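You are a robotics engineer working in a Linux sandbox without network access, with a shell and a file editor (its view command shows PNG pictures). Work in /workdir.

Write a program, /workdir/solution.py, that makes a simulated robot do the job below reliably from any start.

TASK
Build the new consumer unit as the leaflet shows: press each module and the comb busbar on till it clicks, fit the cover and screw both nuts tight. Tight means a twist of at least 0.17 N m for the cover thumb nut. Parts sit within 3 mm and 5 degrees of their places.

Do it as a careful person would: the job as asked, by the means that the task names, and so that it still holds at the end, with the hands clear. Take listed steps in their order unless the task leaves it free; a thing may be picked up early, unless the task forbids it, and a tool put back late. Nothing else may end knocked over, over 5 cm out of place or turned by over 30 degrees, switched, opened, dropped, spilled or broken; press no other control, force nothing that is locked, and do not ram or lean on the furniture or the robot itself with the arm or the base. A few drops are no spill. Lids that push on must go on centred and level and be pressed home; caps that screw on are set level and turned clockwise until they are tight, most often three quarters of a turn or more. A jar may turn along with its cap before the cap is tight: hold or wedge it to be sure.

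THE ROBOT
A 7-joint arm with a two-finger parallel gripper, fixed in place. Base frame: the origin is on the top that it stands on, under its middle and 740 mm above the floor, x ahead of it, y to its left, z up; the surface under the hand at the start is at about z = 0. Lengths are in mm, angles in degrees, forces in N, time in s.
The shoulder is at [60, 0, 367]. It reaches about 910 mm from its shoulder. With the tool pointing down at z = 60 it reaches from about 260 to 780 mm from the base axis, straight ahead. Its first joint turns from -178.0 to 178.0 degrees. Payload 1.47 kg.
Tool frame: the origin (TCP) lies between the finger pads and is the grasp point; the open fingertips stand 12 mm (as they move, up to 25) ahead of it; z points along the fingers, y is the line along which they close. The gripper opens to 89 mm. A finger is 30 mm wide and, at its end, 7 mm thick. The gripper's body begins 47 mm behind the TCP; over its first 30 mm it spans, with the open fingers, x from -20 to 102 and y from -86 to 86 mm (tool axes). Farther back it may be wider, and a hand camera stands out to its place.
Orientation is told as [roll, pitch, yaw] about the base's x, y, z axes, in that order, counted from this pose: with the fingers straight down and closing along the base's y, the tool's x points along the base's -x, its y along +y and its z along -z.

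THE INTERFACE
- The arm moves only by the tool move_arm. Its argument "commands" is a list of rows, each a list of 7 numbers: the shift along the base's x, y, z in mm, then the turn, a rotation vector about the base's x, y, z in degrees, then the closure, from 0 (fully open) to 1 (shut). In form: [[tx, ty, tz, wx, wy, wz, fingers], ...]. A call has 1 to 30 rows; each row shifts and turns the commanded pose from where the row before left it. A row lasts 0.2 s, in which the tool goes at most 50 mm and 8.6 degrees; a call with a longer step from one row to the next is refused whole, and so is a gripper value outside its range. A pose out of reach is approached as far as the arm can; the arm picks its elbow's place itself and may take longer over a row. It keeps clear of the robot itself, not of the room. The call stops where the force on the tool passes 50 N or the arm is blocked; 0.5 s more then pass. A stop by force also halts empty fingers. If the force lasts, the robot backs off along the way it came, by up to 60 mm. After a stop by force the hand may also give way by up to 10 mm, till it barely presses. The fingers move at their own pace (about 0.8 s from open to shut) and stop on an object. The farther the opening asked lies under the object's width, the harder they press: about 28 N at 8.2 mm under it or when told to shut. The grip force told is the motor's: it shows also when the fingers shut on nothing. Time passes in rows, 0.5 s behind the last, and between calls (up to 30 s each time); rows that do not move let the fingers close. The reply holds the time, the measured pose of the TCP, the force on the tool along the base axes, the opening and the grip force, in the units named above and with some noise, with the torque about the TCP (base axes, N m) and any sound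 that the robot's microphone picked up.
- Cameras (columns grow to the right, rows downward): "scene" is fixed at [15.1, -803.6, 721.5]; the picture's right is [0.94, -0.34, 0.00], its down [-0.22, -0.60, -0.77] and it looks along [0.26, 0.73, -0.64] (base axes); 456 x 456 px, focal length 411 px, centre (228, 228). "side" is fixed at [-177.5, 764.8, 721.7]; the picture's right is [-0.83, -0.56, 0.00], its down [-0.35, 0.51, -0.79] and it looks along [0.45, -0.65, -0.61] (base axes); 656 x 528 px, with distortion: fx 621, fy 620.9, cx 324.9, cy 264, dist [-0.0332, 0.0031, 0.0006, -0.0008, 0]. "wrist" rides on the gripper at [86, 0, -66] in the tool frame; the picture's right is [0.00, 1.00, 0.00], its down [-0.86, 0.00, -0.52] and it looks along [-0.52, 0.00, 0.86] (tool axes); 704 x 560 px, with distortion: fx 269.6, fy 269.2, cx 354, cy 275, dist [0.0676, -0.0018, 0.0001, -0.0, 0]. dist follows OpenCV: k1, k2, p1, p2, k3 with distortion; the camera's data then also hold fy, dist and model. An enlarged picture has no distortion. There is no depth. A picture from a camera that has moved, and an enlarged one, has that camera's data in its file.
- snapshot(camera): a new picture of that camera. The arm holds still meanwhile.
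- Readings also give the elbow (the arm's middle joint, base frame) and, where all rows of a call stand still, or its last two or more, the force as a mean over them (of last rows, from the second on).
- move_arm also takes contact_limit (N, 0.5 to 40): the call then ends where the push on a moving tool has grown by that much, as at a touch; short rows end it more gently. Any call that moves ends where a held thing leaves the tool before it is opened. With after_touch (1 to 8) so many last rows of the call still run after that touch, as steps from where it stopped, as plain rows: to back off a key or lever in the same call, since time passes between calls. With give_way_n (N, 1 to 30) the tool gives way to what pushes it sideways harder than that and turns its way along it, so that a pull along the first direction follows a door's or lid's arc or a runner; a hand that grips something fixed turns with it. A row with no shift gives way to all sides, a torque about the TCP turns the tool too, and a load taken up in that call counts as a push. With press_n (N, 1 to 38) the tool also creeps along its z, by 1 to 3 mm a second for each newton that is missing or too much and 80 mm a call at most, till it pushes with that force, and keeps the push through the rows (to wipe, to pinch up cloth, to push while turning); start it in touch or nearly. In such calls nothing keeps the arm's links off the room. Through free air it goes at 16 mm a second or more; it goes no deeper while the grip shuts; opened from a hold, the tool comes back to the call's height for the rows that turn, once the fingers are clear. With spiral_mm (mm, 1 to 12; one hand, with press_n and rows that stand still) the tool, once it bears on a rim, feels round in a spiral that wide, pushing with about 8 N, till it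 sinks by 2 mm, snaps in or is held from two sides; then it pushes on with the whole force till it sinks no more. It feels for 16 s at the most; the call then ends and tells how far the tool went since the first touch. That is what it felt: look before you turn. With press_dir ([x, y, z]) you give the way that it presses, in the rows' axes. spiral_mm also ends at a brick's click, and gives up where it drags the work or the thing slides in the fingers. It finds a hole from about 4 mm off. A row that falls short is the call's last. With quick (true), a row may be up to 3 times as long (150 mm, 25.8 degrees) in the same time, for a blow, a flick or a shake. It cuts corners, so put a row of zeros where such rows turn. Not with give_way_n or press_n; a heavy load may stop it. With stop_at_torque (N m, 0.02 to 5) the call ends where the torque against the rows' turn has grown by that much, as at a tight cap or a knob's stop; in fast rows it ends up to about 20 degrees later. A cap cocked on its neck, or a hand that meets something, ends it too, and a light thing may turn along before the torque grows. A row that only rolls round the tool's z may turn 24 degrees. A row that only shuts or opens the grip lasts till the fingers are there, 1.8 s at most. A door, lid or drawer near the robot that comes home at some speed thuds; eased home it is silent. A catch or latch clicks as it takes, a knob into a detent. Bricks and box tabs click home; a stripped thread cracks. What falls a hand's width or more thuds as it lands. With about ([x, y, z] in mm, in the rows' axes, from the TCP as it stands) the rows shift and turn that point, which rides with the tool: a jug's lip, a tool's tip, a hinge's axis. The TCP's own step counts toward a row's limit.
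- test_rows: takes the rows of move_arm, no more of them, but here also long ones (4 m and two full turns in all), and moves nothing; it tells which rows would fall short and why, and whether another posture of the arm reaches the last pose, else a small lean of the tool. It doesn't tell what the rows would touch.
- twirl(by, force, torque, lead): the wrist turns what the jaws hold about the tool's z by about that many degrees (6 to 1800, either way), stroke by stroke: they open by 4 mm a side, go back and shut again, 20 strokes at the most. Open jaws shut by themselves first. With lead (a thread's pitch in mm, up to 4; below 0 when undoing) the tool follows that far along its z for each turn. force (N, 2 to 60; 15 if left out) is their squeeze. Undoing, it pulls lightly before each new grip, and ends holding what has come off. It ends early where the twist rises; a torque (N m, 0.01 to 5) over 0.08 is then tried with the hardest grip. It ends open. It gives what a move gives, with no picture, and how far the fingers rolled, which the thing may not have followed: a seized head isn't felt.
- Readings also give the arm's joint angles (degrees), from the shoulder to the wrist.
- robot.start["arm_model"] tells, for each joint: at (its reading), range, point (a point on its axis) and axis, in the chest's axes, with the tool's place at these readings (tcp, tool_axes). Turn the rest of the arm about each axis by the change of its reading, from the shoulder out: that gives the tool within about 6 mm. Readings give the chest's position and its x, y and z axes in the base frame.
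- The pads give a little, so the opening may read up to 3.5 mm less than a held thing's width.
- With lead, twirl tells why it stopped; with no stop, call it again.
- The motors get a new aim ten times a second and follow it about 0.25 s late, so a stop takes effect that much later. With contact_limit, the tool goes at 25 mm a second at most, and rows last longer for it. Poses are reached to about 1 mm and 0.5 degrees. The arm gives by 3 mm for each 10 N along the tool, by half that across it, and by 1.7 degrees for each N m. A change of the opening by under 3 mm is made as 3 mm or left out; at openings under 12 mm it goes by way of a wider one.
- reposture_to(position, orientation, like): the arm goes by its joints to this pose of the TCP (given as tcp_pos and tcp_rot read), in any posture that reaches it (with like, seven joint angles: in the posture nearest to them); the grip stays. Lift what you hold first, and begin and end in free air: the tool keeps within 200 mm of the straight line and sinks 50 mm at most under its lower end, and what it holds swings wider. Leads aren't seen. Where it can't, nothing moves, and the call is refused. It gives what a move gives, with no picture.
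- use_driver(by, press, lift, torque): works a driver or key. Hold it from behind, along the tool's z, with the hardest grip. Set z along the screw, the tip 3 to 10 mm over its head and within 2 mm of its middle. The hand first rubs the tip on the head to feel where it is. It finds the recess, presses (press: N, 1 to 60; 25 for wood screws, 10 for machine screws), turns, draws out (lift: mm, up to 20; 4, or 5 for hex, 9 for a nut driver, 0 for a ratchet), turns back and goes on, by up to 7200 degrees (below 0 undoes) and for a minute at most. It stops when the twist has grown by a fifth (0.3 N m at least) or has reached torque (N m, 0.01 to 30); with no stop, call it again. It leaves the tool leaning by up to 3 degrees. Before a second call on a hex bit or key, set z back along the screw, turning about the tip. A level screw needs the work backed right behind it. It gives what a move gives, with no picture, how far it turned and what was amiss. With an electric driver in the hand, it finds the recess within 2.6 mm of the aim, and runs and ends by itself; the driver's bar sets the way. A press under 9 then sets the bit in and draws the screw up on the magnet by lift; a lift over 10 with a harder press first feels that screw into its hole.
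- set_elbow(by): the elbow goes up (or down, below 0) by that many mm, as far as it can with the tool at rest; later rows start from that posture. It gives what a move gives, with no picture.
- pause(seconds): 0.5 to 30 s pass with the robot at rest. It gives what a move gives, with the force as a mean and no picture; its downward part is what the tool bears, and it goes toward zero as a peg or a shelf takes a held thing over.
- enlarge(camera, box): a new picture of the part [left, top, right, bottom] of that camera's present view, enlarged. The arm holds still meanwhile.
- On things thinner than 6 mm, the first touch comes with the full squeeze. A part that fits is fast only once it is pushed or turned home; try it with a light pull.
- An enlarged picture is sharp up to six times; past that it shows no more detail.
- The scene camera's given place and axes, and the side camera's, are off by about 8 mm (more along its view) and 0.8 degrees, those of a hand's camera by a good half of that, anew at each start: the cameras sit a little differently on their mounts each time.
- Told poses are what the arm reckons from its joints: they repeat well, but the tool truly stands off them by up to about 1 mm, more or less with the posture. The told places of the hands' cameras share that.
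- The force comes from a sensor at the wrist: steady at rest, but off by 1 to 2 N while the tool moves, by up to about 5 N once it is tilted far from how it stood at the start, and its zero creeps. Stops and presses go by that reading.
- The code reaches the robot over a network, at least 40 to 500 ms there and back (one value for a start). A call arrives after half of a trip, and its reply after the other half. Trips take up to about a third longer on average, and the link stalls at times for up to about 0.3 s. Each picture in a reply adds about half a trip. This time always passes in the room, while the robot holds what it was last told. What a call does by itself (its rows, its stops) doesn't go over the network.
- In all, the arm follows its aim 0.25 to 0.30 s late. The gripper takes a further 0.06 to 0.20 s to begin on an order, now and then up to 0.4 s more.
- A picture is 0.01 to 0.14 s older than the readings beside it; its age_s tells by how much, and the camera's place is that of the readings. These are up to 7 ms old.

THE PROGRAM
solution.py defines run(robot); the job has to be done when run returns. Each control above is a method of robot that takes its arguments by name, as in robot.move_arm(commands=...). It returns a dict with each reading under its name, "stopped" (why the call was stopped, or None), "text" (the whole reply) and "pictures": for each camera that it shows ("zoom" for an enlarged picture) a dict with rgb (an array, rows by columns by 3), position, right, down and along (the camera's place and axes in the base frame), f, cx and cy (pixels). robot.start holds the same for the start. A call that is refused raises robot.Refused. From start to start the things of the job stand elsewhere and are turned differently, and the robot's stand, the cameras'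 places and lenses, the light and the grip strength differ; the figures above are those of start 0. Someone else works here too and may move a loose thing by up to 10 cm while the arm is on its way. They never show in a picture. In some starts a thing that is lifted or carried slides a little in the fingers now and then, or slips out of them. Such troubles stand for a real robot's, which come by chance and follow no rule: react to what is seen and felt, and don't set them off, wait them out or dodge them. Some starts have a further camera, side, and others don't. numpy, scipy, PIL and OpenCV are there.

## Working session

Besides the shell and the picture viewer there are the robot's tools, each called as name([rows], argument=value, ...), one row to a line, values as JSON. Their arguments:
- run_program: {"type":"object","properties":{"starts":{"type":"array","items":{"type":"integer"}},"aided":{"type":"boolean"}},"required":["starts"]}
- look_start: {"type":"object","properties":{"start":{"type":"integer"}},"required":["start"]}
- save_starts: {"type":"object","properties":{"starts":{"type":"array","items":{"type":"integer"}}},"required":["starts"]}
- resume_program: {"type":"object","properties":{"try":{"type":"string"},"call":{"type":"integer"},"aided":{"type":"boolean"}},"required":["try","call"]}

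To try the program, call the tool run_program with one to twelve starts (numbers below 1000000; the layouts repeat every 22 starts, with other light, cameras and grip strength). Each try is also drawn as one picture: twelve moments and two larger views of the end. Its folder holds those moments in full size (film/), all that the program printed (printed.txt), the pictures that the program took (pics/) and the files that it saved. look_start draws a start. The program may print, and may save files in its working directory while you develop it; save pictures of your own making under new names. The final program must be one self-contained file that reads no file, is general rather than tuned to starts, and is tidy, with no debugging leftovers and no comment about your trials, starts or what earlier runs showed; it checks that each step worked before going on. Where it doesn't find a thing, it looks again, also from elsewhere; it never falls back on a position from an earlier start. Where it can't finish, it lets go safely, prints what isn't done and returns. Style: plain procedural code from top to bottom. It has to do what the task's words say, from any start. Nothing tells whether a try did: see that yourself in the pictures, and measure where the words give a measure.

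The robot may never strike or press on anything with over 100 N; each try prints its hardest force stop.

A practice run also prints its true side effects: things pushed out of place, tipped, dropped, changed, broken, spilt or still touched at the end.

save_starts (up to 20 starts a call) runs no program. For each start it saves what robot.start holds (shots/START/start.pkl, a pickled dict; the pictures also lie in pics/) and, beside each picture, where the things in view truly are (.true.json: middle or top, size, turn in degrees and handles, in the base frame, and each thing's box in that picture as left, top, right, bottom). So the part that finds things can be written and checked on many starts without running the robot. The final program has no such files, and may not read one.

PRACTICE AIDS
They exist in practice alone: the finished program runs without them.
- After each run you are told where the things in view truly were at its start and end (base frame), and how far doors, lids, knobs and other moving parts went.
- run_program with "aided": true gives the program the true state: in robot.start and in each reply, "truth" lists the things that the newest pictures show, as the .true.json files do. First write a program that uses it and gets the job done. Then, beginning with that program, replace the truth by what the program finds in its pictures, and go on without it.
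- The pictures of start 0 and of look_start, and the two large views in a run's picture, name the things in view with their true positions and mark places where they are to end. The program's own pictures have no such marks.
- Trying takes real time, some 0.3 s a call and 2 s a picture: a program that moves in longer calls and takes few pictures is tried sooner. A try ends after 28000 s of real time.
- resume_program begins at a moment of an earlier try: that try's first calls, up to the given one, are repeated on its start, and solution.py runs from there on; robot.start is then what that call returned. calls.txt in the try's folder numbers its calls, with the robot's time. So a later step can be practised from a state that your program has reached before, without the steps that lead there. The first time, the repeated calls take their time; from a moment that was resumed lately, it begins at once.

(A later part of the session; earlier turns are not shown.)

```bash
cd /workdir && cat src/e_plan.py src/f_motion.py
```

```text
# ---------------------------------------------------------------- the arm and its paths

JOINT_POINTS = np.array([[60, 0, 367], [60, 0, 367], [60, 0, 660], [112.5, 0, 660],
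                         [35, 0, 1002.5], [35, 0, 1002.5], [-41, 0, 1099.5]])
JOINT_LIMITS = np.array([[-171, -112, -171, 1, -173, -91, -169], [171, 114, 171, 179.5, 173, 174, 169]])
# The wrist as usual, flipped either way, and flipped with the elbow aside, which reaches nearest to the robot.
SEEDS = np.array([[0, 5, 0, 115, 0, 60, 0], [0, 5, 0, 115, 140, -60, 0], [0, 5, 0, 115, -140, -60, 0],
                  [-60, 17, 65, 150, 145, -35, 0], [60, 17, -65, 150, -145, -35, 0]])
TOOL_AT_ZERO = pose(rot(z=180), (-41, 0, 1249.3))
CAMERA_ON_TOOL = pose(rot(z=90) @ rot(x=-31.13), (86.41, 0, -66.13))
DOWN = turn(y=180)
TRAVEL_HEIGHT = 120


def arm(joints):
    """Tool poses, joint points and joint axes for rows of joint angles."""
    T, points, axes = np.tile(np.eye(4), (len(joints), 1, 1)), [], []
    for i, point in enumerate(JOINT_POINTS):
        axis = np.eye(3)[2 - i % 2]
        points.append(T[:, :3, :3] @ point + T[:, :3, 3])
        axes.append(T[:, :3, :3] @ axis)
        T[:, :3, :3] = T[:, :3, :3] @ Rotation.from_rotvec(joints[:, i, None] * axis, degrees=True).as_matrix()
        T[:, :3, 3] = points[-1] - T[:, :3, :3] @ point
    return T @ TOOL_AT_ZERO, np.stack(points, 1), np.stack(axes, 1)


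def solve(tools, seeds):
    """Joint angles for the tool poses, and what each posture costs; inf if it fails. The elbow leans aside as in the seeds."""
    joints, ease = np.array(seeds, float), np.ones((len(seeds), 7))
    lean = np.sin(np.radians(joints[:, 1:3])).prod(1)
    ease[:, 2] = 0.05 + 4 * np.abs(lean)
    for _ in range(35):
        T, points, axes = arm(joints)
        sin, cos = np.sin(np.radians(joints[:, 1:3])), np.cos(np.radians(joints[:, 1:3]))
        twist = Rotation.from_matrix(tools[:, :3, :3] @ T[:, :3, :3].transpose(0, 2, 1)).as_rotvec()
        error = np.c_[tools[:, :3, 3] - T[:, :3, 3], 200 * twist, 100 * (lean - sin.prod(1))]
        leaning = np.pad(100 * cos * sin[:, ::-1], ((0, 0), (1, 4)))[..., None]
        J = np.concatenate([np.cross(axes, T[:, None, :3, 3] - points), 200 * axes, leaning], 2) * ease[..., None]
        step = np.degrees(J @ np.linalg.solve(J.transpose(0, 2, 1) @ J + 50 * np.eye(7), error[..., None]))[..., 0] * ease
        joints += step * np.minimum(1, 25 / np.abs(step).max(1, keepdims=True).clip(1e-9))
        joints[:, :6], joints[:, 6] = joints[:, :6].clip(*JOINT_LIMITS[:, :6]), (joints[:, 6] + 180) % 360 - 180
    off_column = np.linalg.norm(points[:, 4, :2] - JOINT_POINTS[0, :2], axis=1) - 150
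    margin = np.c_[np.minimum(joints - JOINT_LIMITS[0], JOINT_LIMITS[1] - joints), off_column / 2].clip(-1)
    cost = (joints[:, 4] / 110) ** 2 + np.exp(-margin / 8).sum(1) + np.exp(-np.abs(joints[:, 5]) / 10) + 4 * np.abs(lean)
    return joints, np.where((np.linalg.norm(error[:, :6], axis=1) < 0.5) & (margin.min(1) >= 0), cost, np.inf)


def postures(tools):
    """The best elbow-up posture for each tool pose, and its cost. Postures that have led to trouble cost more."""
    wrist = tools[:, :3, 3] - 240 * tools[:, :3, 2] - JOINT_POINTS[0]
    facing = np.degrees(np.arctan2(wrist[:, 1], wrist[:, 0]))[:, None] * np.eye(7)[0]
    joints, cost = solve(np.tile(tools, (len(SEEDS), 1, 1)), (facing + SEEDS[:, None]).reshape(-1, 7))
    cost += sum(0.8 * np.exp(-(span(joints, tried['posture']) / 20) ** 2) for tried in state['shunned'])
    best = cost.reshape(len(SEEDS), -1).argmin(0) * len(tools) + np.arange(len(tools))
    return joints[best], cost[best]


def lowest(shape, poses):
    return (poses[..., 2, :3] @ corners(shape).T).min(-1) + poses[..., 2, 3]


def link_gaps(joints):
    """How far the forearm and the wrist's housings keep off everything in these postures."""
    _, points, axes = arm(joints)
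    centres = [points[:, 3] + share * (points[:, 4] - points[:, 3]) for share in (0, 0.35, 0.7)]
    centres += [points[:, 5] + side * axes[:, 5] for side in (-30, 30)] + [points[:, 6] - back * axes[:, 6] for back in (50, 100)]
    gaps = clearance(box(45, 45, 45)[None], [shift(*point) for point in np.vstack(centres)], obstacles(things['column']))
    return np.minimum(gaps.reshape(len(centres), -1), np.array(centres)[:, :, 2] - 45).min(0)


def span(a, b):
    """How far apart two postures are; the joints near the hand count for less."""
    return np.abs((b - a) * (1, 1, 1, 1, 0.6, 0.6, 0.3)).max(-1)


def ease(path, part, clear):
    """Cut a laden way into short, and so slow, legs, and bend it to keep the part low and well inside the bench's edges."""
    def strain(stops):
        joints = np.vstack([np.linspace(a, b, 5) for a, b in zip(stops, stops[1:])])
        poses = arm(joints)[0] @ part['in_hand']
        load = lowest(part['solid'], poses).clip(TRAVEL_HEIGHT + 10) / 100 + 8 * np.exp(-bench_margin(poses[:, :3, 3]) / 120)
        return (load[1:] + load[:-1]) @ np.linalg.norm(np.diff(np.c_[poses[:, :3, 3], 2 * joints], axis=0), axis=1) ** 1.3

    path = np.vstack([path[0]] + [np.linspace(a, b, 2 + int(span(a, b) / 25))[1:] for a, b in zip(path, path[1:])])
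    random = np.random.default_rng(0)
    for k in list(range(1, len(path) - 1)) * 120:
        trial = path[k - 1:k + 2].copy()
        trial[1] += random.random() ** 2 * (trial.mean(0) - trial[1] + random.normal(0, (5, 5, 0, 8, 8, 8, 8)))
        trial[1] = trial[1].clip(*JOINT_LIMITS)
        if strain(trial) < strain(path[k - 1:k + 2]) and clear(*trial[:2]) and clear(*trial[1:]):
            path[k] = trial[1]
    return path


def route(start, goal, gap, part=None):
    """Postures that lead from one posture to another, above the bench's things and around the tall ones."""
    bodies = [(hand_shape(gap), np.eye(4))] + ([(part['solid'], part['in_hand'])] if part else [])

    def gaps(joints):
        tools = arm(joints)[0]
        heights = np.min([lowest(shape, tools @ T) for shape, T in bodies], 0) - TRAVEL_HEIGHT + 35
        rooms = np.min([clearance(shape, tools @ T, obstacles(part)) for shape, T in bodies], 0)
        return np.c_[heights, rooms, link_gaps(joints) + 8]

    def clear(a, b):
        joints = np.linspace(a, b, int(span(a, b) / 2.5) + 2)
        near_ends = [end - 3 + 0.1 * np.abs(joints - q).max(1, keepdims=True) for end, q in zip(ends, (start, goal))]
        return (gaps(joints) > np.minimum(*near_ends).clip(None, 20)).all()

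    ends, random = gaps(np.array([start, goal])), np.random.default_rng()
    trees, path = [[[start]], [[goal]]], [start, goal] if clear(start, goal) else None
    for n in range(800):
        if path:
            break
        stray = min(2, 0.3 + n / 80) * random.normal((0, -5, 0, 0, 0, 0, 0), (15, 15, 0, 18, 20, 20, 30))
        aim = (start + random.random(7) * (goal - start) + stray).clip(*JOINT_LIMITS)
        branch = min(trees[n % 2], key=lambda way: span(way[-1], aim))
        tip = branch[-1] + (aim - branch[-1]) * min(1, 30 / span(branch[-1], aim))
        if clear(branch[-1], tip):
            trees[n % 2].append(branch + [tip])
            rest = min(trees[1 - n % 2], key=lambda way: span(way[-1], tip))
            if clear(tip, rest[-1]):
                path = (branch + [tip] + rest[::-1])[::1 - 2 * (n % 2)]
    if path is None:
        raise RuntimeError('there is no clear way for the arm')
    stops = [path[0]]
    while len(path) > 1:
        path = path[next(k for k in range(len(path) - 1, 0, -1) if k == 1 or clear(path[0], path[k])):]
        stops.append(path[0])
    return (ease(stops, part, clear) if part else stops)[1:]


# ---------------------------------------------------------------- grips and carries

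def make_grips(part, zones):
    """The ways to grip a part. A zone is the box between the pads, its turn, the axis along which they close, and their offsets.

    Each grip has the tool's pose in the part's frame, the width gripped, and a cost that falls with the area held.
    """
    found, depths = [], (-4, -1.5, 1, 3, 5, 7.5, 12, 17)
    for index, (zone, frame, axis, sideways) in enumerate(zones):
        ends, across = zone[:6].reshape(2, 3), np.eye(3)[axis]
        width = np.ptp(ends[:, axis])
        patch = np.array(list(itertools.product(*[[0] if k == axis else np.linspace(-0.46, 0.46, 12) for k in range(3)])))
        patch = apply(frame, ends.mean(0) + patch * np.ptp(ends, axis=0))
        first = np.array([0, 0, -1.0] if axis < 2 else [1.0, 0, 0])
        base = frame @ pose(np.c_[np.cross(across, first), across, first], ends.mean(0))
        for flip, lean, depth, aside in itertools.product((0, 180), range(0, 360, 15), depths, sideways):
            T = base @ turn(z=flip) @ turn(y=lean) @ shift(aside, 0, depth - fingertip(width))
            on_pad = apply(inv(T), patch) - (0, 0, fingertip(width))
            held = (np.abs(on_pad[:, 0]) < 14) & (on_pad[:, 2] < -0.5) & (on_pad[:, 2] > -35)
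            area = held.mean() * np.prod(np.ptp(ends, axis=0)) / width
            if area > 35:
                lever = np.linalg.norm(patch[held].mean(0) - bounds(part['shape']).mean(0))
                found.append((T, width, index, 150 / area + abs(on_pad[held, 0].mean()) / 25 + lever / 60))
    grips = dict(zip(('tool', 'width', 'zone', 'cost'), map(np.array, zip(*found))))
    free = np.zeros(len(found), bool)
    for width in set(grips['width']):
        some = grips['width'] == width
        free[some] = clearance(hand_shape(width + 4), grips['tool'][some], [dict(part, pose=np.eye(4))], 3.0) > 1.6
    return chosen_grips(grips, free)


def chosen_grips(grips, chosen):
    return {key: values[chosen] for key, values in grips.items()}


def prepare(name, seats, stages, lean, seating_zones, other_zones):
    """Give a part its seats in the unit's frame, the stops on the way down to them, and its grips.

    It is seated with a grip on a seating zone, in which the tool leans by the given angle at most.
    """
    part, grips = things[name], make_grips(things[name], seating_zones + other_zones)
    part.update(seats=seats, stages=stages, lean=lean, grips=dict(grips, seating=grips['zone'] < len(seating_zones)))


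def prepare_parts():
    for name, (x, ways, colour) in MODULES.items():
        half, offsets = 9 * ways - 0.2, (-8.5, 0, 8.5)
        nose, flanks = (box(half, 22.5, (47, 65.8)), turn(), 1, offsets), (box(half, 22.5, (25, 65.8)), turn(), 0, offsets)
        shoulders = [(box(half, (24 * s, 43 * s), (0, 45.9)), turn(), 2, offsets) for s in (-1, 1)]
        prepare(name, [shift(x, 0, 29.1)], [(2, 14), (0.2, 8)] if colour else [(2, 26), (0, 8)], 8, [nose], [flanks] + shoulders)
    offsets = (-14, -10, -5, 0, 5, 10, 14)
    tab = (box(7.8, (-15.6, 3.9), (13, 22.3)), turn(), 0, offsets)
    others = [(box(7.8, (-24.4, 1.1), (7, 11)), turn(x=-28.7), 1, offsets),
              (box(7.8, (-15.6, 5.75), (8.3, 12.7)), turn(), 1, offsets),
              (box(7.8, (-15.6, -5.75), (8.3, 22.3)), turn(), 0, offsets),
              (box(7.8, 3, (0, 22.3)), turn(), 2, (0,))]
    prepare('busbar', [shift(18, -34.9, 66.7)], [(0, 30), (0, 12)], 20, [tab], others)
    prepare('cover', [shift(z=25.8)], [(0, 45), (0, 18)], 50, [(box(20, (38.1, 53.8), (67, 81.2)), turn(), 1, (0,))], [])
    for name, x in NUTS.items():
        centred = [(box(8, 12.5, (11, 20.2)), turn(z=yaw), 1, (0,)) for yaw in range(0, 180, 30)]
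        aside = [(box(8, 12.5, (7.6, 20.2)), turn(z=yaw), 1, (-12, -7, 7, 12)) for yaw in range(0, 180, 30)]
        prepare(name, [shift(x, 0, 92.4) @ turn(z=yaw) for yaw in range(0, 360, 30)], [(0, 30), (0, 14)], 8, centred, aside)


def grip_costs(tools, widths, others):
    """What the tool poses cost for their lean, their tightness and being like earlier tries; inf where the hand doesn't fit."""
    costs = np.where(tools[:, 2, 2] < -0.2, (np.degrees(np.arccos(np.clip(-tools[:, 2, 2], -1, 1))) / 50) ** 2, np.inf)
    for T in (tried['tool'] for tried in state['shunned']):
        turned = 2 - tools[:, :3, 2] @ T[:3, 2] - np.abs(tools[:, :3, 1] @ T[:3, 1])
        costs += 0.8 * np.exp(-(np.linalg.norm(tools[:, :3, 3] - T[:3, 3], axis=1) / 40) ** 2 - turned / 0.1)
    for width, slack in itertools.product(set(widths), (0, 8)):
        hand, some = hand_shape(width + slack), np.flatnonzero((widths == width) & np.isfinite(costs))
        height = lowest(hand, tools[some])
        costs[some] += np.where(height > 1.2, 0.5 / height.clip(1), np.inf)
        some = some[height > 1.2]
        room = clearance(hand, tools[some], others, 12.0)
        costs[some] += np.where(room > 1.2, 1.5 / room.clip(1), np.inf)
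    return costs


def ways_out(T, joints, grip, width, part):
    """Paths from the tool pose T up to free air: a bare one for the open hand, with its gap, and a laden one."""
    resting, others = dict(part, pose=T @ inv(grip)), obstacles(part)
    outward = np.r_[T[:2, 3] - JOINT_POINTS[0, :2], 0]
    up, back = np.array([0, 0, 1.0]), -T[:3, 2]
    easy = up + 0.7 * unit(outward) * np.sign(450 - np.linalg.norm(outward))
    bends = [(20 * up, up), (20 * up, back), (20 * up, easy), (5 * up, back)]
    bends += [(rot(z=yaw) @ (25, 0, 8), easy) for yaw in range(0, 360, 45)]
    rise = TRAVEL_HEIGHT - min(lowest(hand_shape(width), T), lowest(part['solid'], resting['pose']))
    ways = {'posture': joints, 'tool': T}
    for corner, direction in bends:
        if direction[2] < 0.4 or (corner[:2].any() and 'bare' not in ways):
            continue
        hover = corner + direction / direction[2] * max(rise - corner[2], 25)
        tools = np.array([shift(*step) @ T for step in [*np.linspace(0, corner, 3), *np.linspace(corner, hover, 14)[1:]]])
        load = clearance(part['solid'], tools @ inv(grip), others, 3.0)
        laden = ('laden' not in ways and load.min() > min(1, load[0]) - 1.5
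                 and clearance(hand_shape(width), tools, others, 3.0).min() > 1.2)
        gaps = [gap for gap in (width + 20, width + 13, width + 8) if 'bare' not in ways and gap < 88
                and clearance(hand_shape(gap), tools, others, 9.0).min() > (1.2 if gap < width + 9 else 4)
                and clearance(hand_shape(gap), tools, [resting], 3.0).min() > 1 and lowest(hand_shape(gap), T) > 1]
        if gaps or laden:
            path, cost = solve(tools, np.tile(joints, (len(tools), 1)))
            smooth = np.abs(np.diff(path, axis=0)).max() < 15 and np.ptp(path[:, 4]) < 60
            if np.isfinite(cost).all() and smooth and link_gaps(path).min() > 12:
                way = {'corner': shift(*corner), 'hover': shift(*hover), 'joints': path[-1]}
                ways.update({'bare': way, 'gap': gaps[0]} if gaps else {}, **{'laden': way} if laden else {})
        if 'bare' in ways and 'laden' in ways:
            return ways
    return None


def plan_carry(part, grips, targets):
    """Choose one of the grips and one of the target poses for a part, with the ways to take it and to set it down."""
    others, held = obstacles(part), state['held'] is part
    if not held and len(grips['tool']):
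        grips = dict(grips, cost=grips['cost'] + grip_costs(part['pose'] @ grips['tool'], grips['width'], others))
        grips = chosen_grips(grips, np.isfinite(grips['cost']))
    if not len(grips['tool']) or not targets:
        return None
    starts, effort = (state['joints'][None], 0) if held else postures(part['pose'] @ grips['tool'])
    tools = (np.array([T for T, _ in targets])[:, None] @ grips['tool']).reshape(-1, 4, 4)
    target_of, grip_of = np.divmod(np.arange(len(tools)), len(grips['tool']))
    rough = (np.array([cost for _, cost in targets])[:, None] + grips['cost'] + effort).ravel()
    rank = rough + np.where(tools[:, 2, 2] < -0.2, 2 + 2 * tools[:, 2, 2], np.inf)
    order, picks = np.argsort(rank)[:min(6000, np.isfinite(rank).sum())], {}
    for first in range(0, len(order), 300):
        batch = order[first:first + 300]
        total = rough[batch] + grip_costs(tools[batch], grips['width'][grip_of[batch]], others)
        batch, total = batch[np.isfinite(total)], total[np.isfinite(total)]
        if not len(batch):
            continue
        joints, effort = postures(tools[batch])
        total += effort + np.abs(joints - starts[grip_of[batch]]).max(1) / 400
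        if part['name'] in NUTS:
            total += np.abs(joints[:, 6] - 80) / 60  # from here the wrist has room for its strokes
        for k in np.argsort(total)[:min(40, np.isfinite(total).sum())]:
            i = grip_of[batch[k]]
            grip, width = grips['tool'][i], grips['width'][i]
            if i not in picks:
                picks[i] = held or ways_out(part['pose'] @ grip, starts[i], grip, width, part)
            place = picks[i] and ways_out(tools[batch[k]], joints[k], grip, width, part)
            if place:
                return {'grip': grip, 'width': width, 'seating': grips['seating'][i], 'pick': picks[i], 'place': place,
                        'target': targets[target_of[batch[k]]][0]}
    return None


def spot_costs(part, points):
    """What places on the bench cost for being cramped, awkward to reach, near its edge or near earlier tries."""
    radius, size = np.linalg.norm(points[:, :2] - JOINT_POINTS[0, :2], axis=1), size_of(part) / 2
    room = clearance(box(1, 1, (0, 150))[None], [shift(*point) for point in points], obstacles(part), 300.0) - size
    margin = bench_margin(points) - size
    costs = 50 / room.clip(15, 90) + (15 - room).clip(0) / 10 + 130 / margin.clip(20, 250) + np.abs(radius - 440) / 300
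    for tried in state['shunned']:
        costs += 0.8 * np.exp(-(np.linalg.norm(points[:, :2] - tried['tool'][:2, 3], axis=1) / 70) ** 2)
    return costs, (room > 15) & (radius > 290) & (radius < 600) & (margin > 40)


def free_spots(part):
    """Places on the bench with room around them, within easy reach, and their costs; the best few."""
    points = np.stack(np.meshgrid(np.arange(-600, 700, 30), np.arange(-700, 700, 30), [0]), 3).reshape(-1, 3)
    costs, free = spot_costs(part, points)
    costs = np.where(free, costs + np.linalg.norm(points - middle(part), axis=1) / 600, np.inf)
    spots = []
    while len(spots) < 4 and np.isfinite(costs).any():
        spots.append((points[costs.argmin()], costs.min()))
        costs[np.linalg.norm(points - spots[-1][0], axis=1) < 80] = np.inf
    return spots


def plan_aside(part, grips):
    """A carry that leaves a part on a free spot of the bench: upright if it can be, else with its top away from the robot."""
    spots = free_spots(part)
    for rest in sorted(part['rests'], key=lambda T: -round(T[2, 2], 1)):
        if lowest(part['shape'], rest) < 1:
            targets = [(shift(*point) @ turn(z=yaw) @ rest, cost) for point, cost in spots for yaw in range(0, 360, 30)]
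            plan = plan_carry(part, grips, [(T, cost - T[:2, 2] @ unit(T[:2, 3] - JOINT_POINTS[0, :2])) for T, cost in targets])
            if plan:
                return dict(plan, kind='aside')
    return None


def plan_slide(part):
    """A way to draw a part that can't be gripped where it lies along the bench, with the fingertips on its top."""
    T, centre, touches = part['pose'], middle(part), []
    tops = np.vstack([points[:16] for paint, _, points in top_view(part, T)[0] if paint == part['paint']])
    for top, yaw, lean in itertools.product(tops, range(0, 360, 30), range(-60, 61, 20)):
        tool = shift(*top + (0, 0, 2.5)) @ turn(z=yaw) @ DOWN @ turn(y=lean) @ shift(15 * np.sign(lean), 0, -fingertip(8))
        touches.append((inv(T) @ tool, 0.0, False, 4 * np.linalg.norm((top - centre)[:2]) / size_of(part)))
    grips = dict(zip(('tool', 'width', 'seating', 'cost'), map(np.array, zip(*touches))))
    grips = chosen_grips(grips, clearance(hand_shape(20), grips['tool'], [dict(part, pose=np.eye(4))], 3.0) > 1.2)
    steps = np.array([rot(z=yaw) @ (50, 0, 0) for yaw in range(0, 360, 15)])
    paths = [shift(*share * step) @ T for step in steps for share in np.linspace(0, 1, 6)]
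    gaps = clearance(part['solid'], paths, obstacles(part), 2.0)
    clear = (gaps.reshape(-1, 6).min(1) > gaps[0] - 1) & (bench_margin(centre + steps) > bench_margin(centre).clip(None, 60))
    costs = 5 * spot_costs(part, (centre + steps) * (1, 1, 0))[0]
    plan = plan_carry(part, grips, [(shift(*step) @ T, cost) for step, cost in zip(steps[clear], costs[clear])])
    return plan and dict(plan, kind='slide')


def held_grip(part):
    return {'tool': inv(part['in_hand'])[None], 'width': np.array([part['width']]),
            'seating': np.array([part['seating']]), 'cost': np.zeros(1)}


def plan_step(part):
    """The carry that takes a part to its seat; failing that, one that leaves it better placed on the bench."""
    grips = held_grip(part) if state['held'] is part else part['grips']
    seating = grips['seating'] & (grips['tool'][:, 2, 2] < -np.cos(np.radians(part['lean'])))
    plan = plan_carry(part, chosen_grips(grips, seating), [(things['unit']['pose'] @ T, 0) for T in part['seats']])
    plan = dict(plan, kind='seat') if plan else plan_aside(part, grips)
    if plan is None and not state['held'] and lowest(part['solid'], part['pose']) < 4:
        plan = plan_slide(part)
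    if plan is None:
        raise LookupError('there is no way to move it')
    return plan


def viewpoints(thing, count):
    """Postures that show a thing well from differing sides, in the order in which to visit them."""
    centre, distance, tools = middle(thing), 220 + 0.3 * size_of(thing), []
    for yaw, slope, far in itertools.product(range(0, 360, 30), (0, 20, 40), (1, 1.3)):
        camera = turn(z=yaw) @ turn(x=180 - slope) @ shift(z=-distance * far)
        tools.append(shift(*centre) @ camera @ inv(CAMERA_ON_TOOL))
    tools, hand = np.array(tools), hand_shape(88)
    tools = tools[(lowest(hand, tools) > TRAVEL_HEIGHT) & (clearance(hand, tools, obstacles()) > 30)]
    joints, costs = postures(tools)
    eyes = (tools @ CAMERA_ON_TOOL)[:, :3, 3]
    marks = centre + 0.7 * (apply(thing['pose'], corners(bounds(thing['shape']).reshape(1, 6))) - centre)
    hidden = [np.mean(trace(scenery(thing), eye, unit(marks - eye))[0] < np.linalg.norm(marks - eye, axis=1) - 25)
              for eye in eyes]
    rays = unit(eyes - centre)
    costs += 4 * np.array(hidden) + np.linalg.norm(eyes - centre, axis=1) / distance + 2 * (1 - rays[:, 2])
    costs[(link_gaps(joints) < 20) | (joints[:, 3] > 170)] = np.inf
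    chosen, last = [], state['joints']
    while len(chosen) < count and np.isfinite(costs).any():
        k = np.argmin(costs + np.abs(joints - last).max(1) / 300)
        chosen.append(joints[k])
        last = joints[k]
        costs += 2 * np.exp(-(np.linalg.norm(rays - rays[k], axis=1) / 0.4) ** 2)
        costs += 0.7 * np.exp(-((joints[:, 6] - last[6]) / 50) ** 2)
    return chosen


# ---------------------------------------------------------------- moving and looking

def note(reply):
    """Keep a reply's readings; a held part rides with the tool."""
    state['tool'] = pose(Rotation.from_euler('xyz', reply['tcp_rot'], degrees=True).as_matrix(), reply['tcp_pos']) @ DOWN
    state['joints'], state['gap'] = np.array(reply['joint angles']), reply['finger_gap']
    state['heard'] += ' '.join(line for line in reply['text'].splitlines() if line.startswith('heard'))
    if state['held']:
        state['held']['pose'] = state['tool'] @ state['held']['in_hand']
    return reply


def glide(robot, T, speed=150, rest=0, **options):
    """Move the tool straight to the pose T."""
    offset, twist = T[:3, 3] - state['tool'][:3, 3], rotvec(T[:3, :3] @ state['tool'][:3, :3].T)
    count = min(30 - rest, 1 + int(max(np.linalg.norm(offset) / (0.2 * speed), np.linalg.norm(twist) / 6)))
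    rows = [[*offset / count, *twist / count, state['closure']]] * count + [[0] * 6 + [state['closure']]] * rest
    return note(robot.move_arm(commands=np.array(rows).tolist(), **options))


def settle(robot, T, tolerance=0.45):
    """Close in on the pose T. The joints move in small jerks, so a small error is only half corrected at a time."""
    for _ in range(4):
        distance, angle = apart(T, state['tool'])
        if distance < tolerance and angle < tolerance:
            break
        share, now = (1 if max(distance, angle) > 1.5 else 0.5), state['tool']
        step = pose(rot(*share * rotvec(T[:3, :3] @ now[:3, :3].T)) @ now[:3, :3], now[:3, 3] + share * (T - now)[:3, 3])
        glide(robot, step, 60, rest=1)


def set_gap(robot, gap):
    state['closure'] = float(np.clip(1 - gap / 88.7, 0, 1))
    return note(robot.move_arm(commands=[[0] * 6 + [state['closure']]] * 3))


def check_hold():
    """Raise if the part that should be in the hand has left it."""
    if state['held'] and state['gap'] < state['held']['width'] - 5:
        state['held'] = None
        raise RuntimeError('it slipped out of the fingers')


def lift(robot, height):
    """Raise the hand, and what it holds, straight up to a height."""
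    low = lowest(hand_shape(state['gap']), state['tool'])
    if state['held']:
        low = min(low, lowest(state['held']['solid'], state['held']['pose']))
    glide(robot, shift(z=max(0, height - low)) @ state['tool'], 80, rest=2)


def swing(robot, joints):
    """Go to a posture by the joints, in pieces short enough to keep to the straight way between the postures."""
    ahead = list(np.linspace(state['joints'], joints, 2 + int(span(state['joints'], joints) / 70)))
    while len(ahead) > 1:
        T = arm(ahead[1][None])[0][0]
        angles = Rotation.from_matrix((T @ DOWN)[:3, :3]).as_euler('xyz', degrees=True)
        try:
            reply = note(robot.reposture_to(position=T[:3, 3].tolist(), orientation=angles.tolist(), like=ahead[1].tolist()))
        except robot.Refused:
            if span(*ahead[:2]) > 6:
                ahead.insert(1, np.mean(ahead[:2], 0))
                continue
            reply = glide(robot, T)
        check_hold()
        if apart(T, state['tool'])[0] > 15:
            raise RuntimeError(f"the arm stopped on its way ({reply['stopped']})")
        ahead.pop(0)


def travel(robot, joints):
    for posture in route(state['joints'], joints, state['gap'], state['held']):
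        swing(robot, posture)


def look(robot, points=None):
    """An enlarged picture from the hand camera that holds the given points, or the middle of its view."""
    size, frame = np.array([704, 560]), np.array([[140, 40], [630, 432]])
    if points is not None:
        uv = project(state['lens'], state['tool'] @ CAMERA_ON_TOOL @ state['mount'], points).clip(0, size)
        half = size / 2 * np.clip(((np.ptp(uv, axis=0) + 16) / size).max(), 0.18, 1)
        frame = ((uv.min(0) + uv.max(0)) / 2).clip(half, size - half) + [-half, half]
    picture = robot.enlarge(camera='wrist', box=frame.round().astype(int).ravel().tolist())['pictures']['zoom']
    axes = Rotation.from_matrix(np.c_[picture['right'], picture['down'], picture['along']]).as_matrix()
    told = pose(axes, picture['position'] - state['camera_offset'])
    hand = {'shape': hand_shape(state['gap'])[:-2], 'pose': told @ inv(CAMERA_ON_TOOL)}
    return {'image': cv2.GaussianBlur(picture['rgb'].astype(np.float32), (0, 0), 0.8), 'K': lens_of(picture),
            'told': told, 'hand': [hand], 'likeness': {}}


def lens_of(picture):
    fx, fy = picture['f'], picture.get('fy', picture['f'])
    return np.array([[fx, 0, picture['cx'] - 0.5], [0, fy, picture['cy'] - 0.5], [0, 0, 1]])


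def around(thing, margin):
    """The corners of a thing's box, widened on the level by a margin."""
    points = apply(thing['pose'], corners(bounds(thing['shape']).reshape(1, 6)))
    return (points[:, None] + margin * np.array([[1, 0, 0], [-1, 0, 0], [0, 1, 0], [0, -1, 0]])).reshape(-1, 3)


def survey(robot, radius):
    """Pictures of the whole bench, from a ring high above it."""
    cameras = np.array([shift(x=JOINT_POINTS[0, 0]) @ turn(z=bearing) @ shift(radius, 0, 500) @ turn(x=180)
                        for bearing in range(-120, 91, 30)])
    stops, costs = postures(cameras @ inv(CAMERA_ON_TOOL))
    views = []
    for joints in stops[np.isfinite(costs)][::-1 if state['tool'][1, 3] > 0 else 1]:
        travel(robot, joints)
        views.append(look(robot))
    return views
```

```bash
cd /workdir && cat src/g_steps.py
```

```text
# ---------------------------------------------------------------- getting to know the bench

def begin(robot):
    things.clear()
    things.update(make_parts())
    add_fixture('pedestal', [box((-215, 141), (-130, 219), (70, 101), 'slate'), disc(0, 0, 110, (0, 70), 'slate'),
                             disc(-90, 180, 45, (101, 1200), 'slate')])
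    add_fixture('column', [disc(60, 0, 65, (101, 430), 'white')])
    prepare_parts()
    state.update(held=None, heard='', built=['unit'], shunned=[], closure=0.0,
                 mount=np.eye(4), height_slack=10, bench=np.array([[0, 0, -1e3]]))
    note(robot.start)
    picture = robot.start['pictures']['wrist']
    state['lens'] = lens_of(picture)
    state['camera_offset'] = picture['position'] - (state['tool'] @ CAMERA_ON_TOOL)[:3, 3]


def same_way(thing, T, model):
    """The blanking module looks alike both ways round: of its two poses, take the one that is like the model pose."""
    if thing['name'] == BLANK and model is not None and T[:3, 1] @ model[:3, 1] < 0:
        return T @ turn(z=180)
    return T


def find(thing, views, least, centre=(250, 0), radius=900, fallen=False):
    """Search the views for a thing around a place, and keep its pose if it shows. A fallen one may lie on top of others."""
    known = obstacles(thing) if thing['name'] == 'block' else scenery(thing)
    cell = (3 if radius > 400 else 2) * (2 if size_of(thing) > 200 else 1)
    sure, T = search(thing, make_map(views, known, centre, radius, cell), known)
    log('find', thing, T, sure)
    if fallen and sure < PLAIN:
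        around_unit = [other for other in known if other['name'] not in state['built']]
        score, other = search(thing, make_map(views, around_unit, centre, radius, cell), known, fallen)
        log('fallen', thing, other, score)
        sure, T = surest([(sure, T), (0.82 * score, other)])
    if sure > least:
        thing['pose'] = same_way(thing, T, thing['pose'])
        if in_block(thing, T):
            things['block']['pose'] = T @ shift(z=-8)
    return sure > least


def find_large_things(views):
    pixels = np.vstack([view['image'][:400:4, ::4].reshape(-1, 3) for view in views])
    state['white'] = np.median(pixels[pixels.min(1) > np.percentile(pixels.min(1), 91)], 0)
    state['bench'] = find_bench(make_map(views, scenery(), (250, 0), 950, 6))
    large = [things[name] for name in ('unit', 'leaflet', 'cover')]
    for thing in large:
        thing['pose'] = None
    for thing in large:
        find(thing, views, SURE / 3)


def mark_stands():
    """Modules that stand in a row do so in a slotted stand, which is in the hand's way as well."""
    loose = [things[name] for name in MODULES if name not in state['built']]
    upright = [module for module in loose if module['pose'] is not None and module['pose'][2, 2] > 0.9]
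    while upright:
        T = upright[0]['pose'] @ shift(z=-upright[0]['pose'][2, 3])
        places = apply(inv(T), [module['pose'][:3, 3] for module in upright])
        in_row = (np.abs(places[:, 0]) < 165) & (np.abs(places[:, 1]) < 8 + 0.1 * np.abs(places[:, 0]))
        if in_row.sum() > 1:
            row = places[in_row][np.argsort(places[in_row, 0])]
            frame = T @ shift(*row[0, :2]) @ turn(z=np.degrees(np.arctan2(*(row[-1] - row[0])[1::-1])))
            add_fixture(f'stand {len(things)}', [box((-24, np.ptp(row[:, 0]) + 24), 51, (0, 22), 'pine')], frame, False)
            for module in itertools.compress(upright, in_row):
                module['pose'] = same_way(module, module['pose'], T)
        upright = [module for module, taken in zip(upright, in_row) if not taken]


def take_stock(views):
    """Search views of the whole bench for everything that is still loose."""
    for thing in things.values():
        if 'rests' in thing and thing['name'] not in state['built'] + ['block']:
            find(thing, views, 0.7 * SURE)
    mark_stands()


def calibrate(robot):
    """Find the unit's exact pose and the camera's true place on the hand, from pictures all round it. Gives whether they fit."""
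    base, views = things['unit'], []
    for joints in viewpoints(base, 6):
        travel(robot, joints)
        views.append(look(robot, around(base, 15)))
    find(base, views, 0, middle(base), 400)
    for yaws in ((0, 180), (0, 180), (0,), (0,)):
        trials = [dict(base, pose=shift(*base['pose'][:2, 3]) @ turn(z=heading(base['pose']) + yaw)) for yaw in yaws]
        reaches = (14, 12, 10, 8, 6, 5, 4, 3, 2, 2, 1.5, 1, 1)
        fits = [fit(trial, views, scenery(base), (10, 10, 0.5, 0.1, 0.1, 3), reaches, mount_slack=(6, 0.7)) for trial in trials]
        base['pose'], edges, state['mount'] = max(fits, key=lambda found: found[1])
        log('calibration', [round(float(f[1]), 2) for f in fits], state['mount'][:3, 3], rotvec(state['mount'][:3, :3]), base['pose'][:3, 3], heading(base['pose']))
    state.update({'height_slack': 0.1} if edges > 0.55 else {'mount': np.eye(4)})
    return edges > 0.55


def mark_wall():
    """Keep out of what lies beyond the bench's back edge."""
    T, steps = things['unit']['pose'], np.arange(300, 900, 10)
    on_bench = bench_margin(apply(T, steps[:, None] * [0, 1, 0])) > 0
    back = steps[on_bench].max(initial=400)
    log('wall', back)
    add_fixture('wall', [box(1500, (back, back + 80), (0, 1500))], T, False)


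def explore(robot):
    """Find everything on the bench; look again from elsewhere while the unit can't be made out."""
    lift(robot, 400)
    for radius in (440, 330, 520):
        views = survey(robot, radius)
        find_large_things(views)
        if things['unit']['pose'] is not None and calibrate(robot):
            break
    else:
        raise RuntimeError("the unit's base can't be made out")
    take_stock(views)
    mark_wall()
    if things['block']['pose'] is None:
        find(things['block'], views, 0.5)
```

```bash
cd /workdir && cat src/h_job.py; cat src/z_dev.py
```

```text
# ---------------------------------------------------------------- handling the parts

def find_nearby(robot, part, least):
    """Search for a part where it is thought to be: in two close views, and in two wider ones if those leave doubt."""
    views = []
    for joints, margin in zip(viewpoints(part, 4), (60, 60, 130, 130)):
        travel(robot, joints)
        views.append(look(robot, around(part, margin)))
        if len(views) == 2 and find(part, views, PLAIN, middle(part), 200):
            return True
    return find(part, views, least, middle(part), 220, fallen=True)


def locate(robot, part):
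    """Find a part's exact pose; where it isn't as last seen, look over the whole bench, each time from elsewhere."""
    last = part['pose']
    if last is not None and find_nearby(robot, part, SURE):
        return
    for radius, least in ((440, SURE), (330, 0.9 * SURE), (520, 0.8 * SURE)):
        part['pose'] = None
        take_stock(survey(robot, radius))
        if part['pose'] is not None and find_nearby(robot, part, least):
            return
    part['pose'] = last
    if last is None or not find_nearby(robot, part, 0.8 * SURE):
        raise LookupError("it can't be found")


def reach(robot, T, limit=8):
    """Move the tool to T with care. Gives how far short of it a touch, or the arm's reach, ended the move."""
    reply = glide(robot, T, contact_limit=limit)
    short = apart(T, state['tool'])[0]
    log('reach', reply['stopped'] or ('SHORT' if short > 3 else None), short)
    check_hold()
    return short if reply['stopped'] or short > 3 else 0.0


def approach(robot, ways, kind):
    """Go to the upper end of the bare or the laden way, and give that way."""
    state['tried'] = [ways]
    travel(robot, ways[kind]['joints'])
    return ways[kind]


def leave(robot, way):
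    """Take the way out from where the tool is."""
    start = state['tool']
    for step, speed in ((way['corner'], 40), (way['hover'], 100)):
        glide(robot, step @ start, speed)
        check_hold()


def see_in_hand(part, view):
    """Fit the held part in a view: close to how it was gripped, unless it has plainly slid or turned between the pads."""
    tool, pads = state['tool'], shift(z=fingertip(state['gap']) - 10)

    def fitted(nudge, slack):
        trial = dict(part, pose=tool @ pads @ nudge @ inv(pads) @ part['gripped'])
        return fit(trial, [view], scenery(part), slack, (3, 2.5, 2, 1.5, 1, 0.8, 0.8), tool[:3, :3])[:2]

    T, edges = fitted(np.eye(4), (1.5, 0.5, 1.5, 0.4, 0.5, 0.4))
    slid = apart(T, tool @ part['gripped'])[0] > 2.5
    if slid or edges < 0.75:
        nudges = [shift(z=z) @ turn(y=lean) for z in (-3, 0, 5, 10, 15) for lean in (-10, -5, 0, 5, 10)]
        moved, most = max((fitted(nudge, (3, 0.5, 3, 1, 4, 1)) for nudge in nudges), key=lambda found: found[1])
        log('loose', edges, most)
        if slid or most > max(edges + 0.15, 0.4):
            T, part['gripped'] = moved, inv(tool) @ moved
    log('in hand', edges, part, inv(tool) @ T)
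    part.update(pose=T, in_hand=inv(tool) @ T)


def check_grip(part, plan, view):
    """Raise if the held part no longer sits in the fingers as the plan needs it to."""
    see_in_hand(part, view)
    distance, angle = apart(plan['grip'], inv(part['in_hand']))
    if distance > 2.5 or angle > 3:
        state['tried'] = []
        raise RuntimeError('it has moved in the fingers')


def go_down(robot, part, plan):
    """Bring the open fingers to a part as planned, after a last look at it."""
    ways, planned = plan['pick'], part['pose']
    set_gap(robot, ways['gap'])
    way = approach(robot, ways, 'bare')
    sure, T = judge(part, planned, [look(robot, around(part, 25))], scenery(part), 4)
    log('hover', part, T, sure, apart(planned, T))
    if sure < 0.7 * SURE or apart(planned, T)[0] > 6:
        raise RuntimeError("it isn't where it was")
    part['pose'], T = T, T @ plan['grip']
    settle(robot, way['hover'] @ T, 0.6)
    start = state['tool']
    if reach(robot, way['corner'] @ T) > 3 or reach(robot, T) > 3:
        glide(robot, start, 60)
        raise RuntimeError("the fingers didn't get down to it")
    settle(robot, T, 0.6)


def take(robot, part, plan):
    """Grip a part as planned and lift it."""
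    go_down(robot, part, plan)
    in_hand = inv(state['tool']) @ part['pose']
    part.update(gripped=in_hand, in_hand=in_hand, width=plan['width'], seating=plan['seating'])
    set_gap(robot, plan['width'] - 10)
    log('grip', state['gap'], DEV['reply']['grip_force'], DEV['reply']['force'])
    if not -4.5 < state['gap'] - plan['width'] < 2.5:
        let_go(robot, plan['pick'])
        raise RuntimeError("the fingers didn't close on it as they should")
    state['held'] = part
    leave(robot, plan['pick']['laden'])


def let_go(robot, ways):
    state['held'] = None
    set_gap(robot, ways['gap'])
    leave(robot, ways['bare'])


def put_down(robot, part, plan):
    """Stand the held part on the bench."""
    way = approach(robot, plan['place'], 'laden')
    check_grip(part, plan, look(robot, around(part, 15)))
    T = plan['target'] @ inv(part['in_hand'])
    settle(robot, way['hover'] @ T, 0.6)
    start = state['tool']
    if reach(robot, way['corner'] @ T) > 3 or reach(robot, shift(z=-4) @ T, 4) > 8:
        glide(robot, start, 60)
        raise RuntimeError('it met something on its way down to the bench')
    log('put', part['pose'][2, 3] - plan['target'][2, 3])
    let_go(robot, plan['place'])


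def slide(robot, part, plan):
    """Draw a part along the bench under the fingertips."""
    go_down(robot, part, plan)
    if reach(robot, shift(z=-9) @ state['tool'], 3):
        step = (plan['target'] - part['pose'])[:3, 3]
        rows = [[0] * 6 + [state['closure']]] * 3 + [[*step / 12, 0, 0, 0, state['closure']]] * 12
        note(robot.move_arm(commands=np.array(rows).tolist(), press_n=8, press_dir=[0, 0, -1]))
        log('slid', DEV['reply']['text'])
        part['pose'] = plan['target']
    leave(robot, plan['place']['bare'])


# ---------------------------------------------------------------- fitting the parts

def built_unit():
    """The unit and what is already fitted to it, as one thing."""
    fitted = [shifted(things[name]['shape'], things[name]['seat'][:3, 3]) for name in state['built'][1:]]
    return dict(things['unit'], shape=np.vstack([things['unit']['shape'], *fitted]))


def press(robot, force, strokes=np.zeros((6, 2)), **options):
    """Push down with a force, shifting by the strokes along and across the rail meanwhile."""
    rows = [[*things['unit']['pose'][:3, :2] @ stroke, 0, 0, 0, state['closure']] for stroke in strokes]
    note(robot.move_arm(commands=np.array(rows).tolist(), press_n=force, press_dir=[0, 0, -1], **options))
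    log('press', force, options, DEV['reply']['force'], DEV['reply']['text'] if options else '')
    check_hold()


def height_over(part, seat):
    return part['pose'][2, 3] - seat[2, 3]


def line_up(robot, part, plan):
    """Lower the held part to just over its seat, steering by pictures that show both. Gives the seat as last seen."""
    part['seat'], built = inv(things['unit']['pose']) @ plan['target'], built_unit()
    approach(robot, plan['place'], 'laden')
    for aside, height in part['stages'] + part['stages'][-1:]:
        target = dict(part, pose=built['pose'] @ part['seat'])
        view = look(robot, np.vstack([around(part, 15), around(target, 30)]))
        check_grip(part, plan, view)
        built['pose'] = fit(built, [view], [part], (3, 3, 0.5, 0.05, 0.05, 0.5), (3, 2, 1.5, 1, 0.8))[0]
        log('sight', (inv(things['unit']['pose']) @ built['pose'])[:3, 3], 'off', inv(built['pose'] @ part['seat']) @ part['pose'])
        stage = built['pose'] @ shift(aside, 0, height) @ part['seat']
        rise = max(0, height_over(part, stage))
        settle(robot, shift(z=rise) @ stage @ inv(part['in_hand']))
        if rise > 2 and reach(robot, stage @ inv(part['in_hand'])) > 1.5:
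            break
        log('lowered', (inv(stage) @ part['pose'])[:3, 3])
    return built['pose'] @ part['seat']


def set_on(robot, part, seat, highest):
    """Lower the held part till it bears on its seat. If it stays higher than that, it has met a rim: feel for the way in."""
    if height_over(part, seat) < 26:
        reach(robot, shift(z=-2 - height_over(part, seat)) @ state['tool'], 5)
    log('lowered', (inv(seat) @ part['pose'])[:3, 3])
    if highest < height_over(part, seat) < 26:
        if part['name'] in MODULES:
            press(robot, 9, np.repeat([(-0.7, 0), (0, 0), (0.7, 0), (0, -1), (0, 1), (0, -1), (0, 0)], (2, 8, 2, 2, 4, 2, 2), 0))
        else:
            press(robot, 8, spiral_mm=3)
        log('at', (inv(seat) @ part['pose'])[:3, 3])
    if height_over(part, seat) > highest:
        raise RuntimeError('it caught on its way down to its seat')


def press_home(robot, part, seat):
    """Press a module or the busbar on, harder and harder, till it is heard to click."""
    set_on(robot, part, seat, 3.5)
    for force in (14, 22, 30, 37, 38):
        if 'snap' not in state['heard']:
            press(robot, force)
            log('at', (inv(seat) @ part['pose'])[:3, 3])
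            if height_over(part, seat) > 2.5:
                break
    bottomed = height_over(part, seat) < 0
    press(robot, 3)
    if 'snap' not in state['heard']:
        if part['name'] == BLANK and bottomed:
            part['gripped'] = part['gripped'] @ turn(z=180)
        raise RuntimeError("it didn't click")


def screw_on(robot, part, seat):
    """Set a nut on its stud and turn it till the twist shows it to be tight. Each bout of strokes begins centred anew."""
    set_on(robot, part, seat, 8.1)
    state['held'], start, turns = None, state['tool'], 0
    for _ in range(16):
        reply = note(robot.twirl(by=1080, force=15, torque=0.25, lead=PITCH))
        state['closure'], turns = 1 - state['gap'] / 88.7, turns + abs(reply['fingers rolled']) / 360
        log('twirl', (inv(seat) @ state['tool'] @ part['in_hand'])[:3, 3], reply['text'])
        if 'torque asked for' in (reply['stopped'] or ''):
            return
        set_gap(robot, part['width'] + 14)
        glide(robot, shift(z=-min(turns * PITCH, 6)) @ start, rest=2)
    raise RuntimeError("it doesn't come tight")


def check_seat(robot, part):
    """Raise unless pictures from two sides show the part on its seat."""
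    part['pose'] = seat = things['unit']['pose'] @ part['seat']
    views = []
    for joints in viewpoints(part, 2):
        travel(robot, joints)
        views.append(look(robot, around(part, 30)))
    part['pose'], edges, _ = fit(part, views, scenery(part), (3,) * 6, (5, 4, 3, 2, 1.5, 1, 1))
    off = inv(things['unit']['pose']) @ part['pose'] - part['seat']
    log('seated', edges, inv(seat) @ part['pose'])
    if edges < 0.45 or (np.abs(off[:3, 3]) > (2.8, 2.8, 3.8)).any() or np.linalg.norm(off[:3, 2]) > np.radians(4):
        raise RuntimeError("it doesn't sit in its place")
    part['pose'] = seat


def carry_once(robot, part):
    """Take a part to its seat and make it fast there, or else to a better place on the bench. Gives whether it is fitted."""
    if state['held']:
        see_in_hand(part, look(robot, around(part, 15)))
    else:
        locate(robot, part)
    plan = plan_step(part)
    log('plan', plan['kind'], plan['width'], plan['place']['gap'], plan['grip'][:3, 3], plan['grip'][:3, 2], plan['target'][:3, 3])
    if plan['kind'] == 'slide':
        slide(robot, part, plan)
        return False
    if not state['held']:
        take(robot, part, plan)
    if plan['kind'] == 'aside':
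        put_down(robot, part, plan)
        state['shunned'].append(plan['place'])
        return False
    state['heard'] = ''
    seat = line_up(robot, part, plan)
    if part['name'] in NUTS:
        screw_on(robot, part, seat)
    elif part['name'] == 'cover':
        set_on(robot, part, seat, 1.8)
    else:
        press_home(robot, part, seat)
    let_go(robot, plan['place'])
    check_seat(robot, part)
    return True


def install(robot, part):
    """Fit a part. After a mishap begin anew from free air, and in another posture if that comes nearly as easy."""
    state.update(shunned=[], tried=[])
    patience = 20
    while patience > 0:
        patience -= 1
        try:
            if carry_once(robot, part):
                state['built'].append(part['name'])
                return
        except (RuntimeError, LookupError, ValueError, robot.Refused) as trouble:
            print(f"{part['name']}: {trouble}")
            log('TROUBLE', part['name'], str(trouble))
            patience -= 6 * isinstance(trouble, LookupError)
            state['shunned'] += state['tried']
            lift(robot, TRAVEL_HEIGHT + 10)
            if state['held'] and state['gap'] < part['width'] - 5:
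                state['held'] = None
    raise RuntimeError(f"the {part['name']} can't be fitted")


def put_away(robot, part):
    """Stand the held part on a free spot; failing that, lower it where it is till it rests, and let it go."""
    try:
        plan = plan_aside(part, held_grip(part))
        if plan:
            put_down(robot, part, plan)
    except (RuntimeError, robot.Refused) as trouble:
        print(f"{part['name']}: {trouble}")
    if state['held']:
        glide(robot, shift(z=-5 - lowest(part['solid'], part['pose'])) @ state['tool'], contact_limit=4)
        state['held'] = None
        set_gap(robot, part['width'] + 10)


def run(robot):
    order = [*MODULES, 'busbar', 'cover', *NUTS]
    begin(robot)
    try:
        explore(robot)
        for name in order:
            log('=====', name)
            install(robot, things[name])
        print('The consumer unit is built.')
    except (RuntimeError, LookupError, ValueError, robot.Refused) as trouble:
        print(f"Stopped, since {trouble}. Not fitted: {', '.join(name for name in order if name not in state['built'])}.")
        if state['held']:
            put_away(robot, state['held'])
    lift(robot, 200)


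import pickle, time, traceback
np.set_printoptions(precision=1, suppress=True, linewidth=200)
DEV = {'views': [], 'truth': [], 'tag': '', 't': 0, 'calls': 0, 'log': [], 'last': None}
_look, _note, _swing, _run = look, note, swing, run
def _fmt(x):
    if isinstance(x, (float, np.floating)): return '%.2f' % x
    if isinstance(x, tuple): x = np.array(x)
    if isinstance(x, np.ndarray) and x.shape == (4, 4): return '%s %s' % (x[:3, 3], rotvec(x[:3, :3]))
    return str(x).replace('\n', ' | ')
def log(*a):
    a = list(a)
    if a[0] == 'reach':
        if not a[1]: return
        a[1] = 'TOUCH' if 'force on the tool changed' in a[1] else a[1]
    if a[0] == 'in hand':
        part, H = a[2:]; change = H @ inv(part['in_hand']); c = apply(part['in_hand'], bounds(part['shape']).mean(0))
        a[2:] = [apply(change, c) - c, rotvec(change[:3, :3])]
    elif len(a) > 2 and isinstance(a[1], dict):
        T = a[2]
        a[1:3] = [a[1]['name'][:8], None if T is None else '%s yaw %.0f up %s' % (middle(dict(a[1], pose=T)).round(1), heading(T), T[2, :3].round(1))]
    if a[0] == '=====': DEV['tag'] = a[1]
    DEV['log'].append('[%d v%d %.0fs] ' % (DEV['calls'], len(DEV['views']) - 1, DEV['t']) + ' '.join(_fmt(x) for x in a))
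def look(robot, points=None):
    v = _look(robot, points)
    DEV['views'].append(dict(jpg=cv2.imencode('.jpg', v['image'].round().astype(np.uint8), [1, 95, cv2.IMWRITE_JPEG_SAMPLING_FACTOR, cv2.IMWRITE_JPEG_SAMPLING_FACTOR_444])[1], K=v['K'], told=v['told'], hand=v['hand'], tag=DEV['tag'], mount=state['mount'],
                             poses={n: t['pose'] for n, t in things.items()}, held=state['held'] and state['held']['name'], t=DEV['t'], tool=state['tool'], joints=state['joints'], gap=state['gap'], built=list(state['built']), truth=DEV.get('lasttruth'), call=DEV['calls']))
    return v
def swing(robot, joints):
    _swing(robot, joints)
    if np.abs(joints - state['joints'])[[1, 3, 4, 5, 6]].max() > 15: log('swing off', joints.round(), state['joints'].round())
class Spy:
    def __init__(self, robot): self.r = robot
    def __getattr__(self, name):
        f = getattr(self.r, name)
        if name in ('start', 'Refused'): return f
        def call(**k):
            try: r = f(**k)
            except self.r.Refused as e:
                log('REFUSED', name, np.array(k.get('like', [])).round(), 'from', state['joints'].round(), str(e)[:30]); raise
            if name == 'reposture_to' and np.abs(np.array(r['joint angles']) - k['like']).max() > 8: log('drift', np.array(k['like']).round(), np.array(r['joint angles']).round())
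            DEV['calls'] += 1; DEV['t'] = r.get('time_s', DEV['t'])
            if 'truth' in r: DEV['lasttruth'] = r['truth']
            if name != 'enlarge': DEV['reply'] = r
            if len(DEV['views']) < 14: DEV['truth'] += r.get('truth', [])
            s = [l for l in r['text'].split('\n') if any(w in l.lower() for w in ('sound', 'thud', 'click', 'crack', 'heard'))]
            if s: log('SOUND', s)
            if r.get('stopped') and 'contact_limit' not in k: log('STOP', name, r['stopped'], r.get('tcp_pos'), r.get('finger_gap'), np.array(r['joint angles']).round())
            return r
        return call
def run(robot):
    t0 = time.process_time(); DEV['tag'] = 'survey'
    try:
        _run(Spy(robot))
    except Exception:
        print(traceback.format_exc()[-500:]); log(traceback.format_exc())
    finally:
        log('cpu', time.process_time() - t0, 'built', len(state['built']) - 1); print(DEV['log'][-1])
        open('log.txt', 'w').write('\n'.join(DEV['log']) + '\n')
        pickle.dump(dict(views=DEV['views'], truth=DEV['truth'], state={k: v for k, v in state.items() if k != 'held'},
                         things={n: {k: v for k, v in t.items() if k != 'grips'} for n, t in things.items()}), open('o.pkl', 'wb'))
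```

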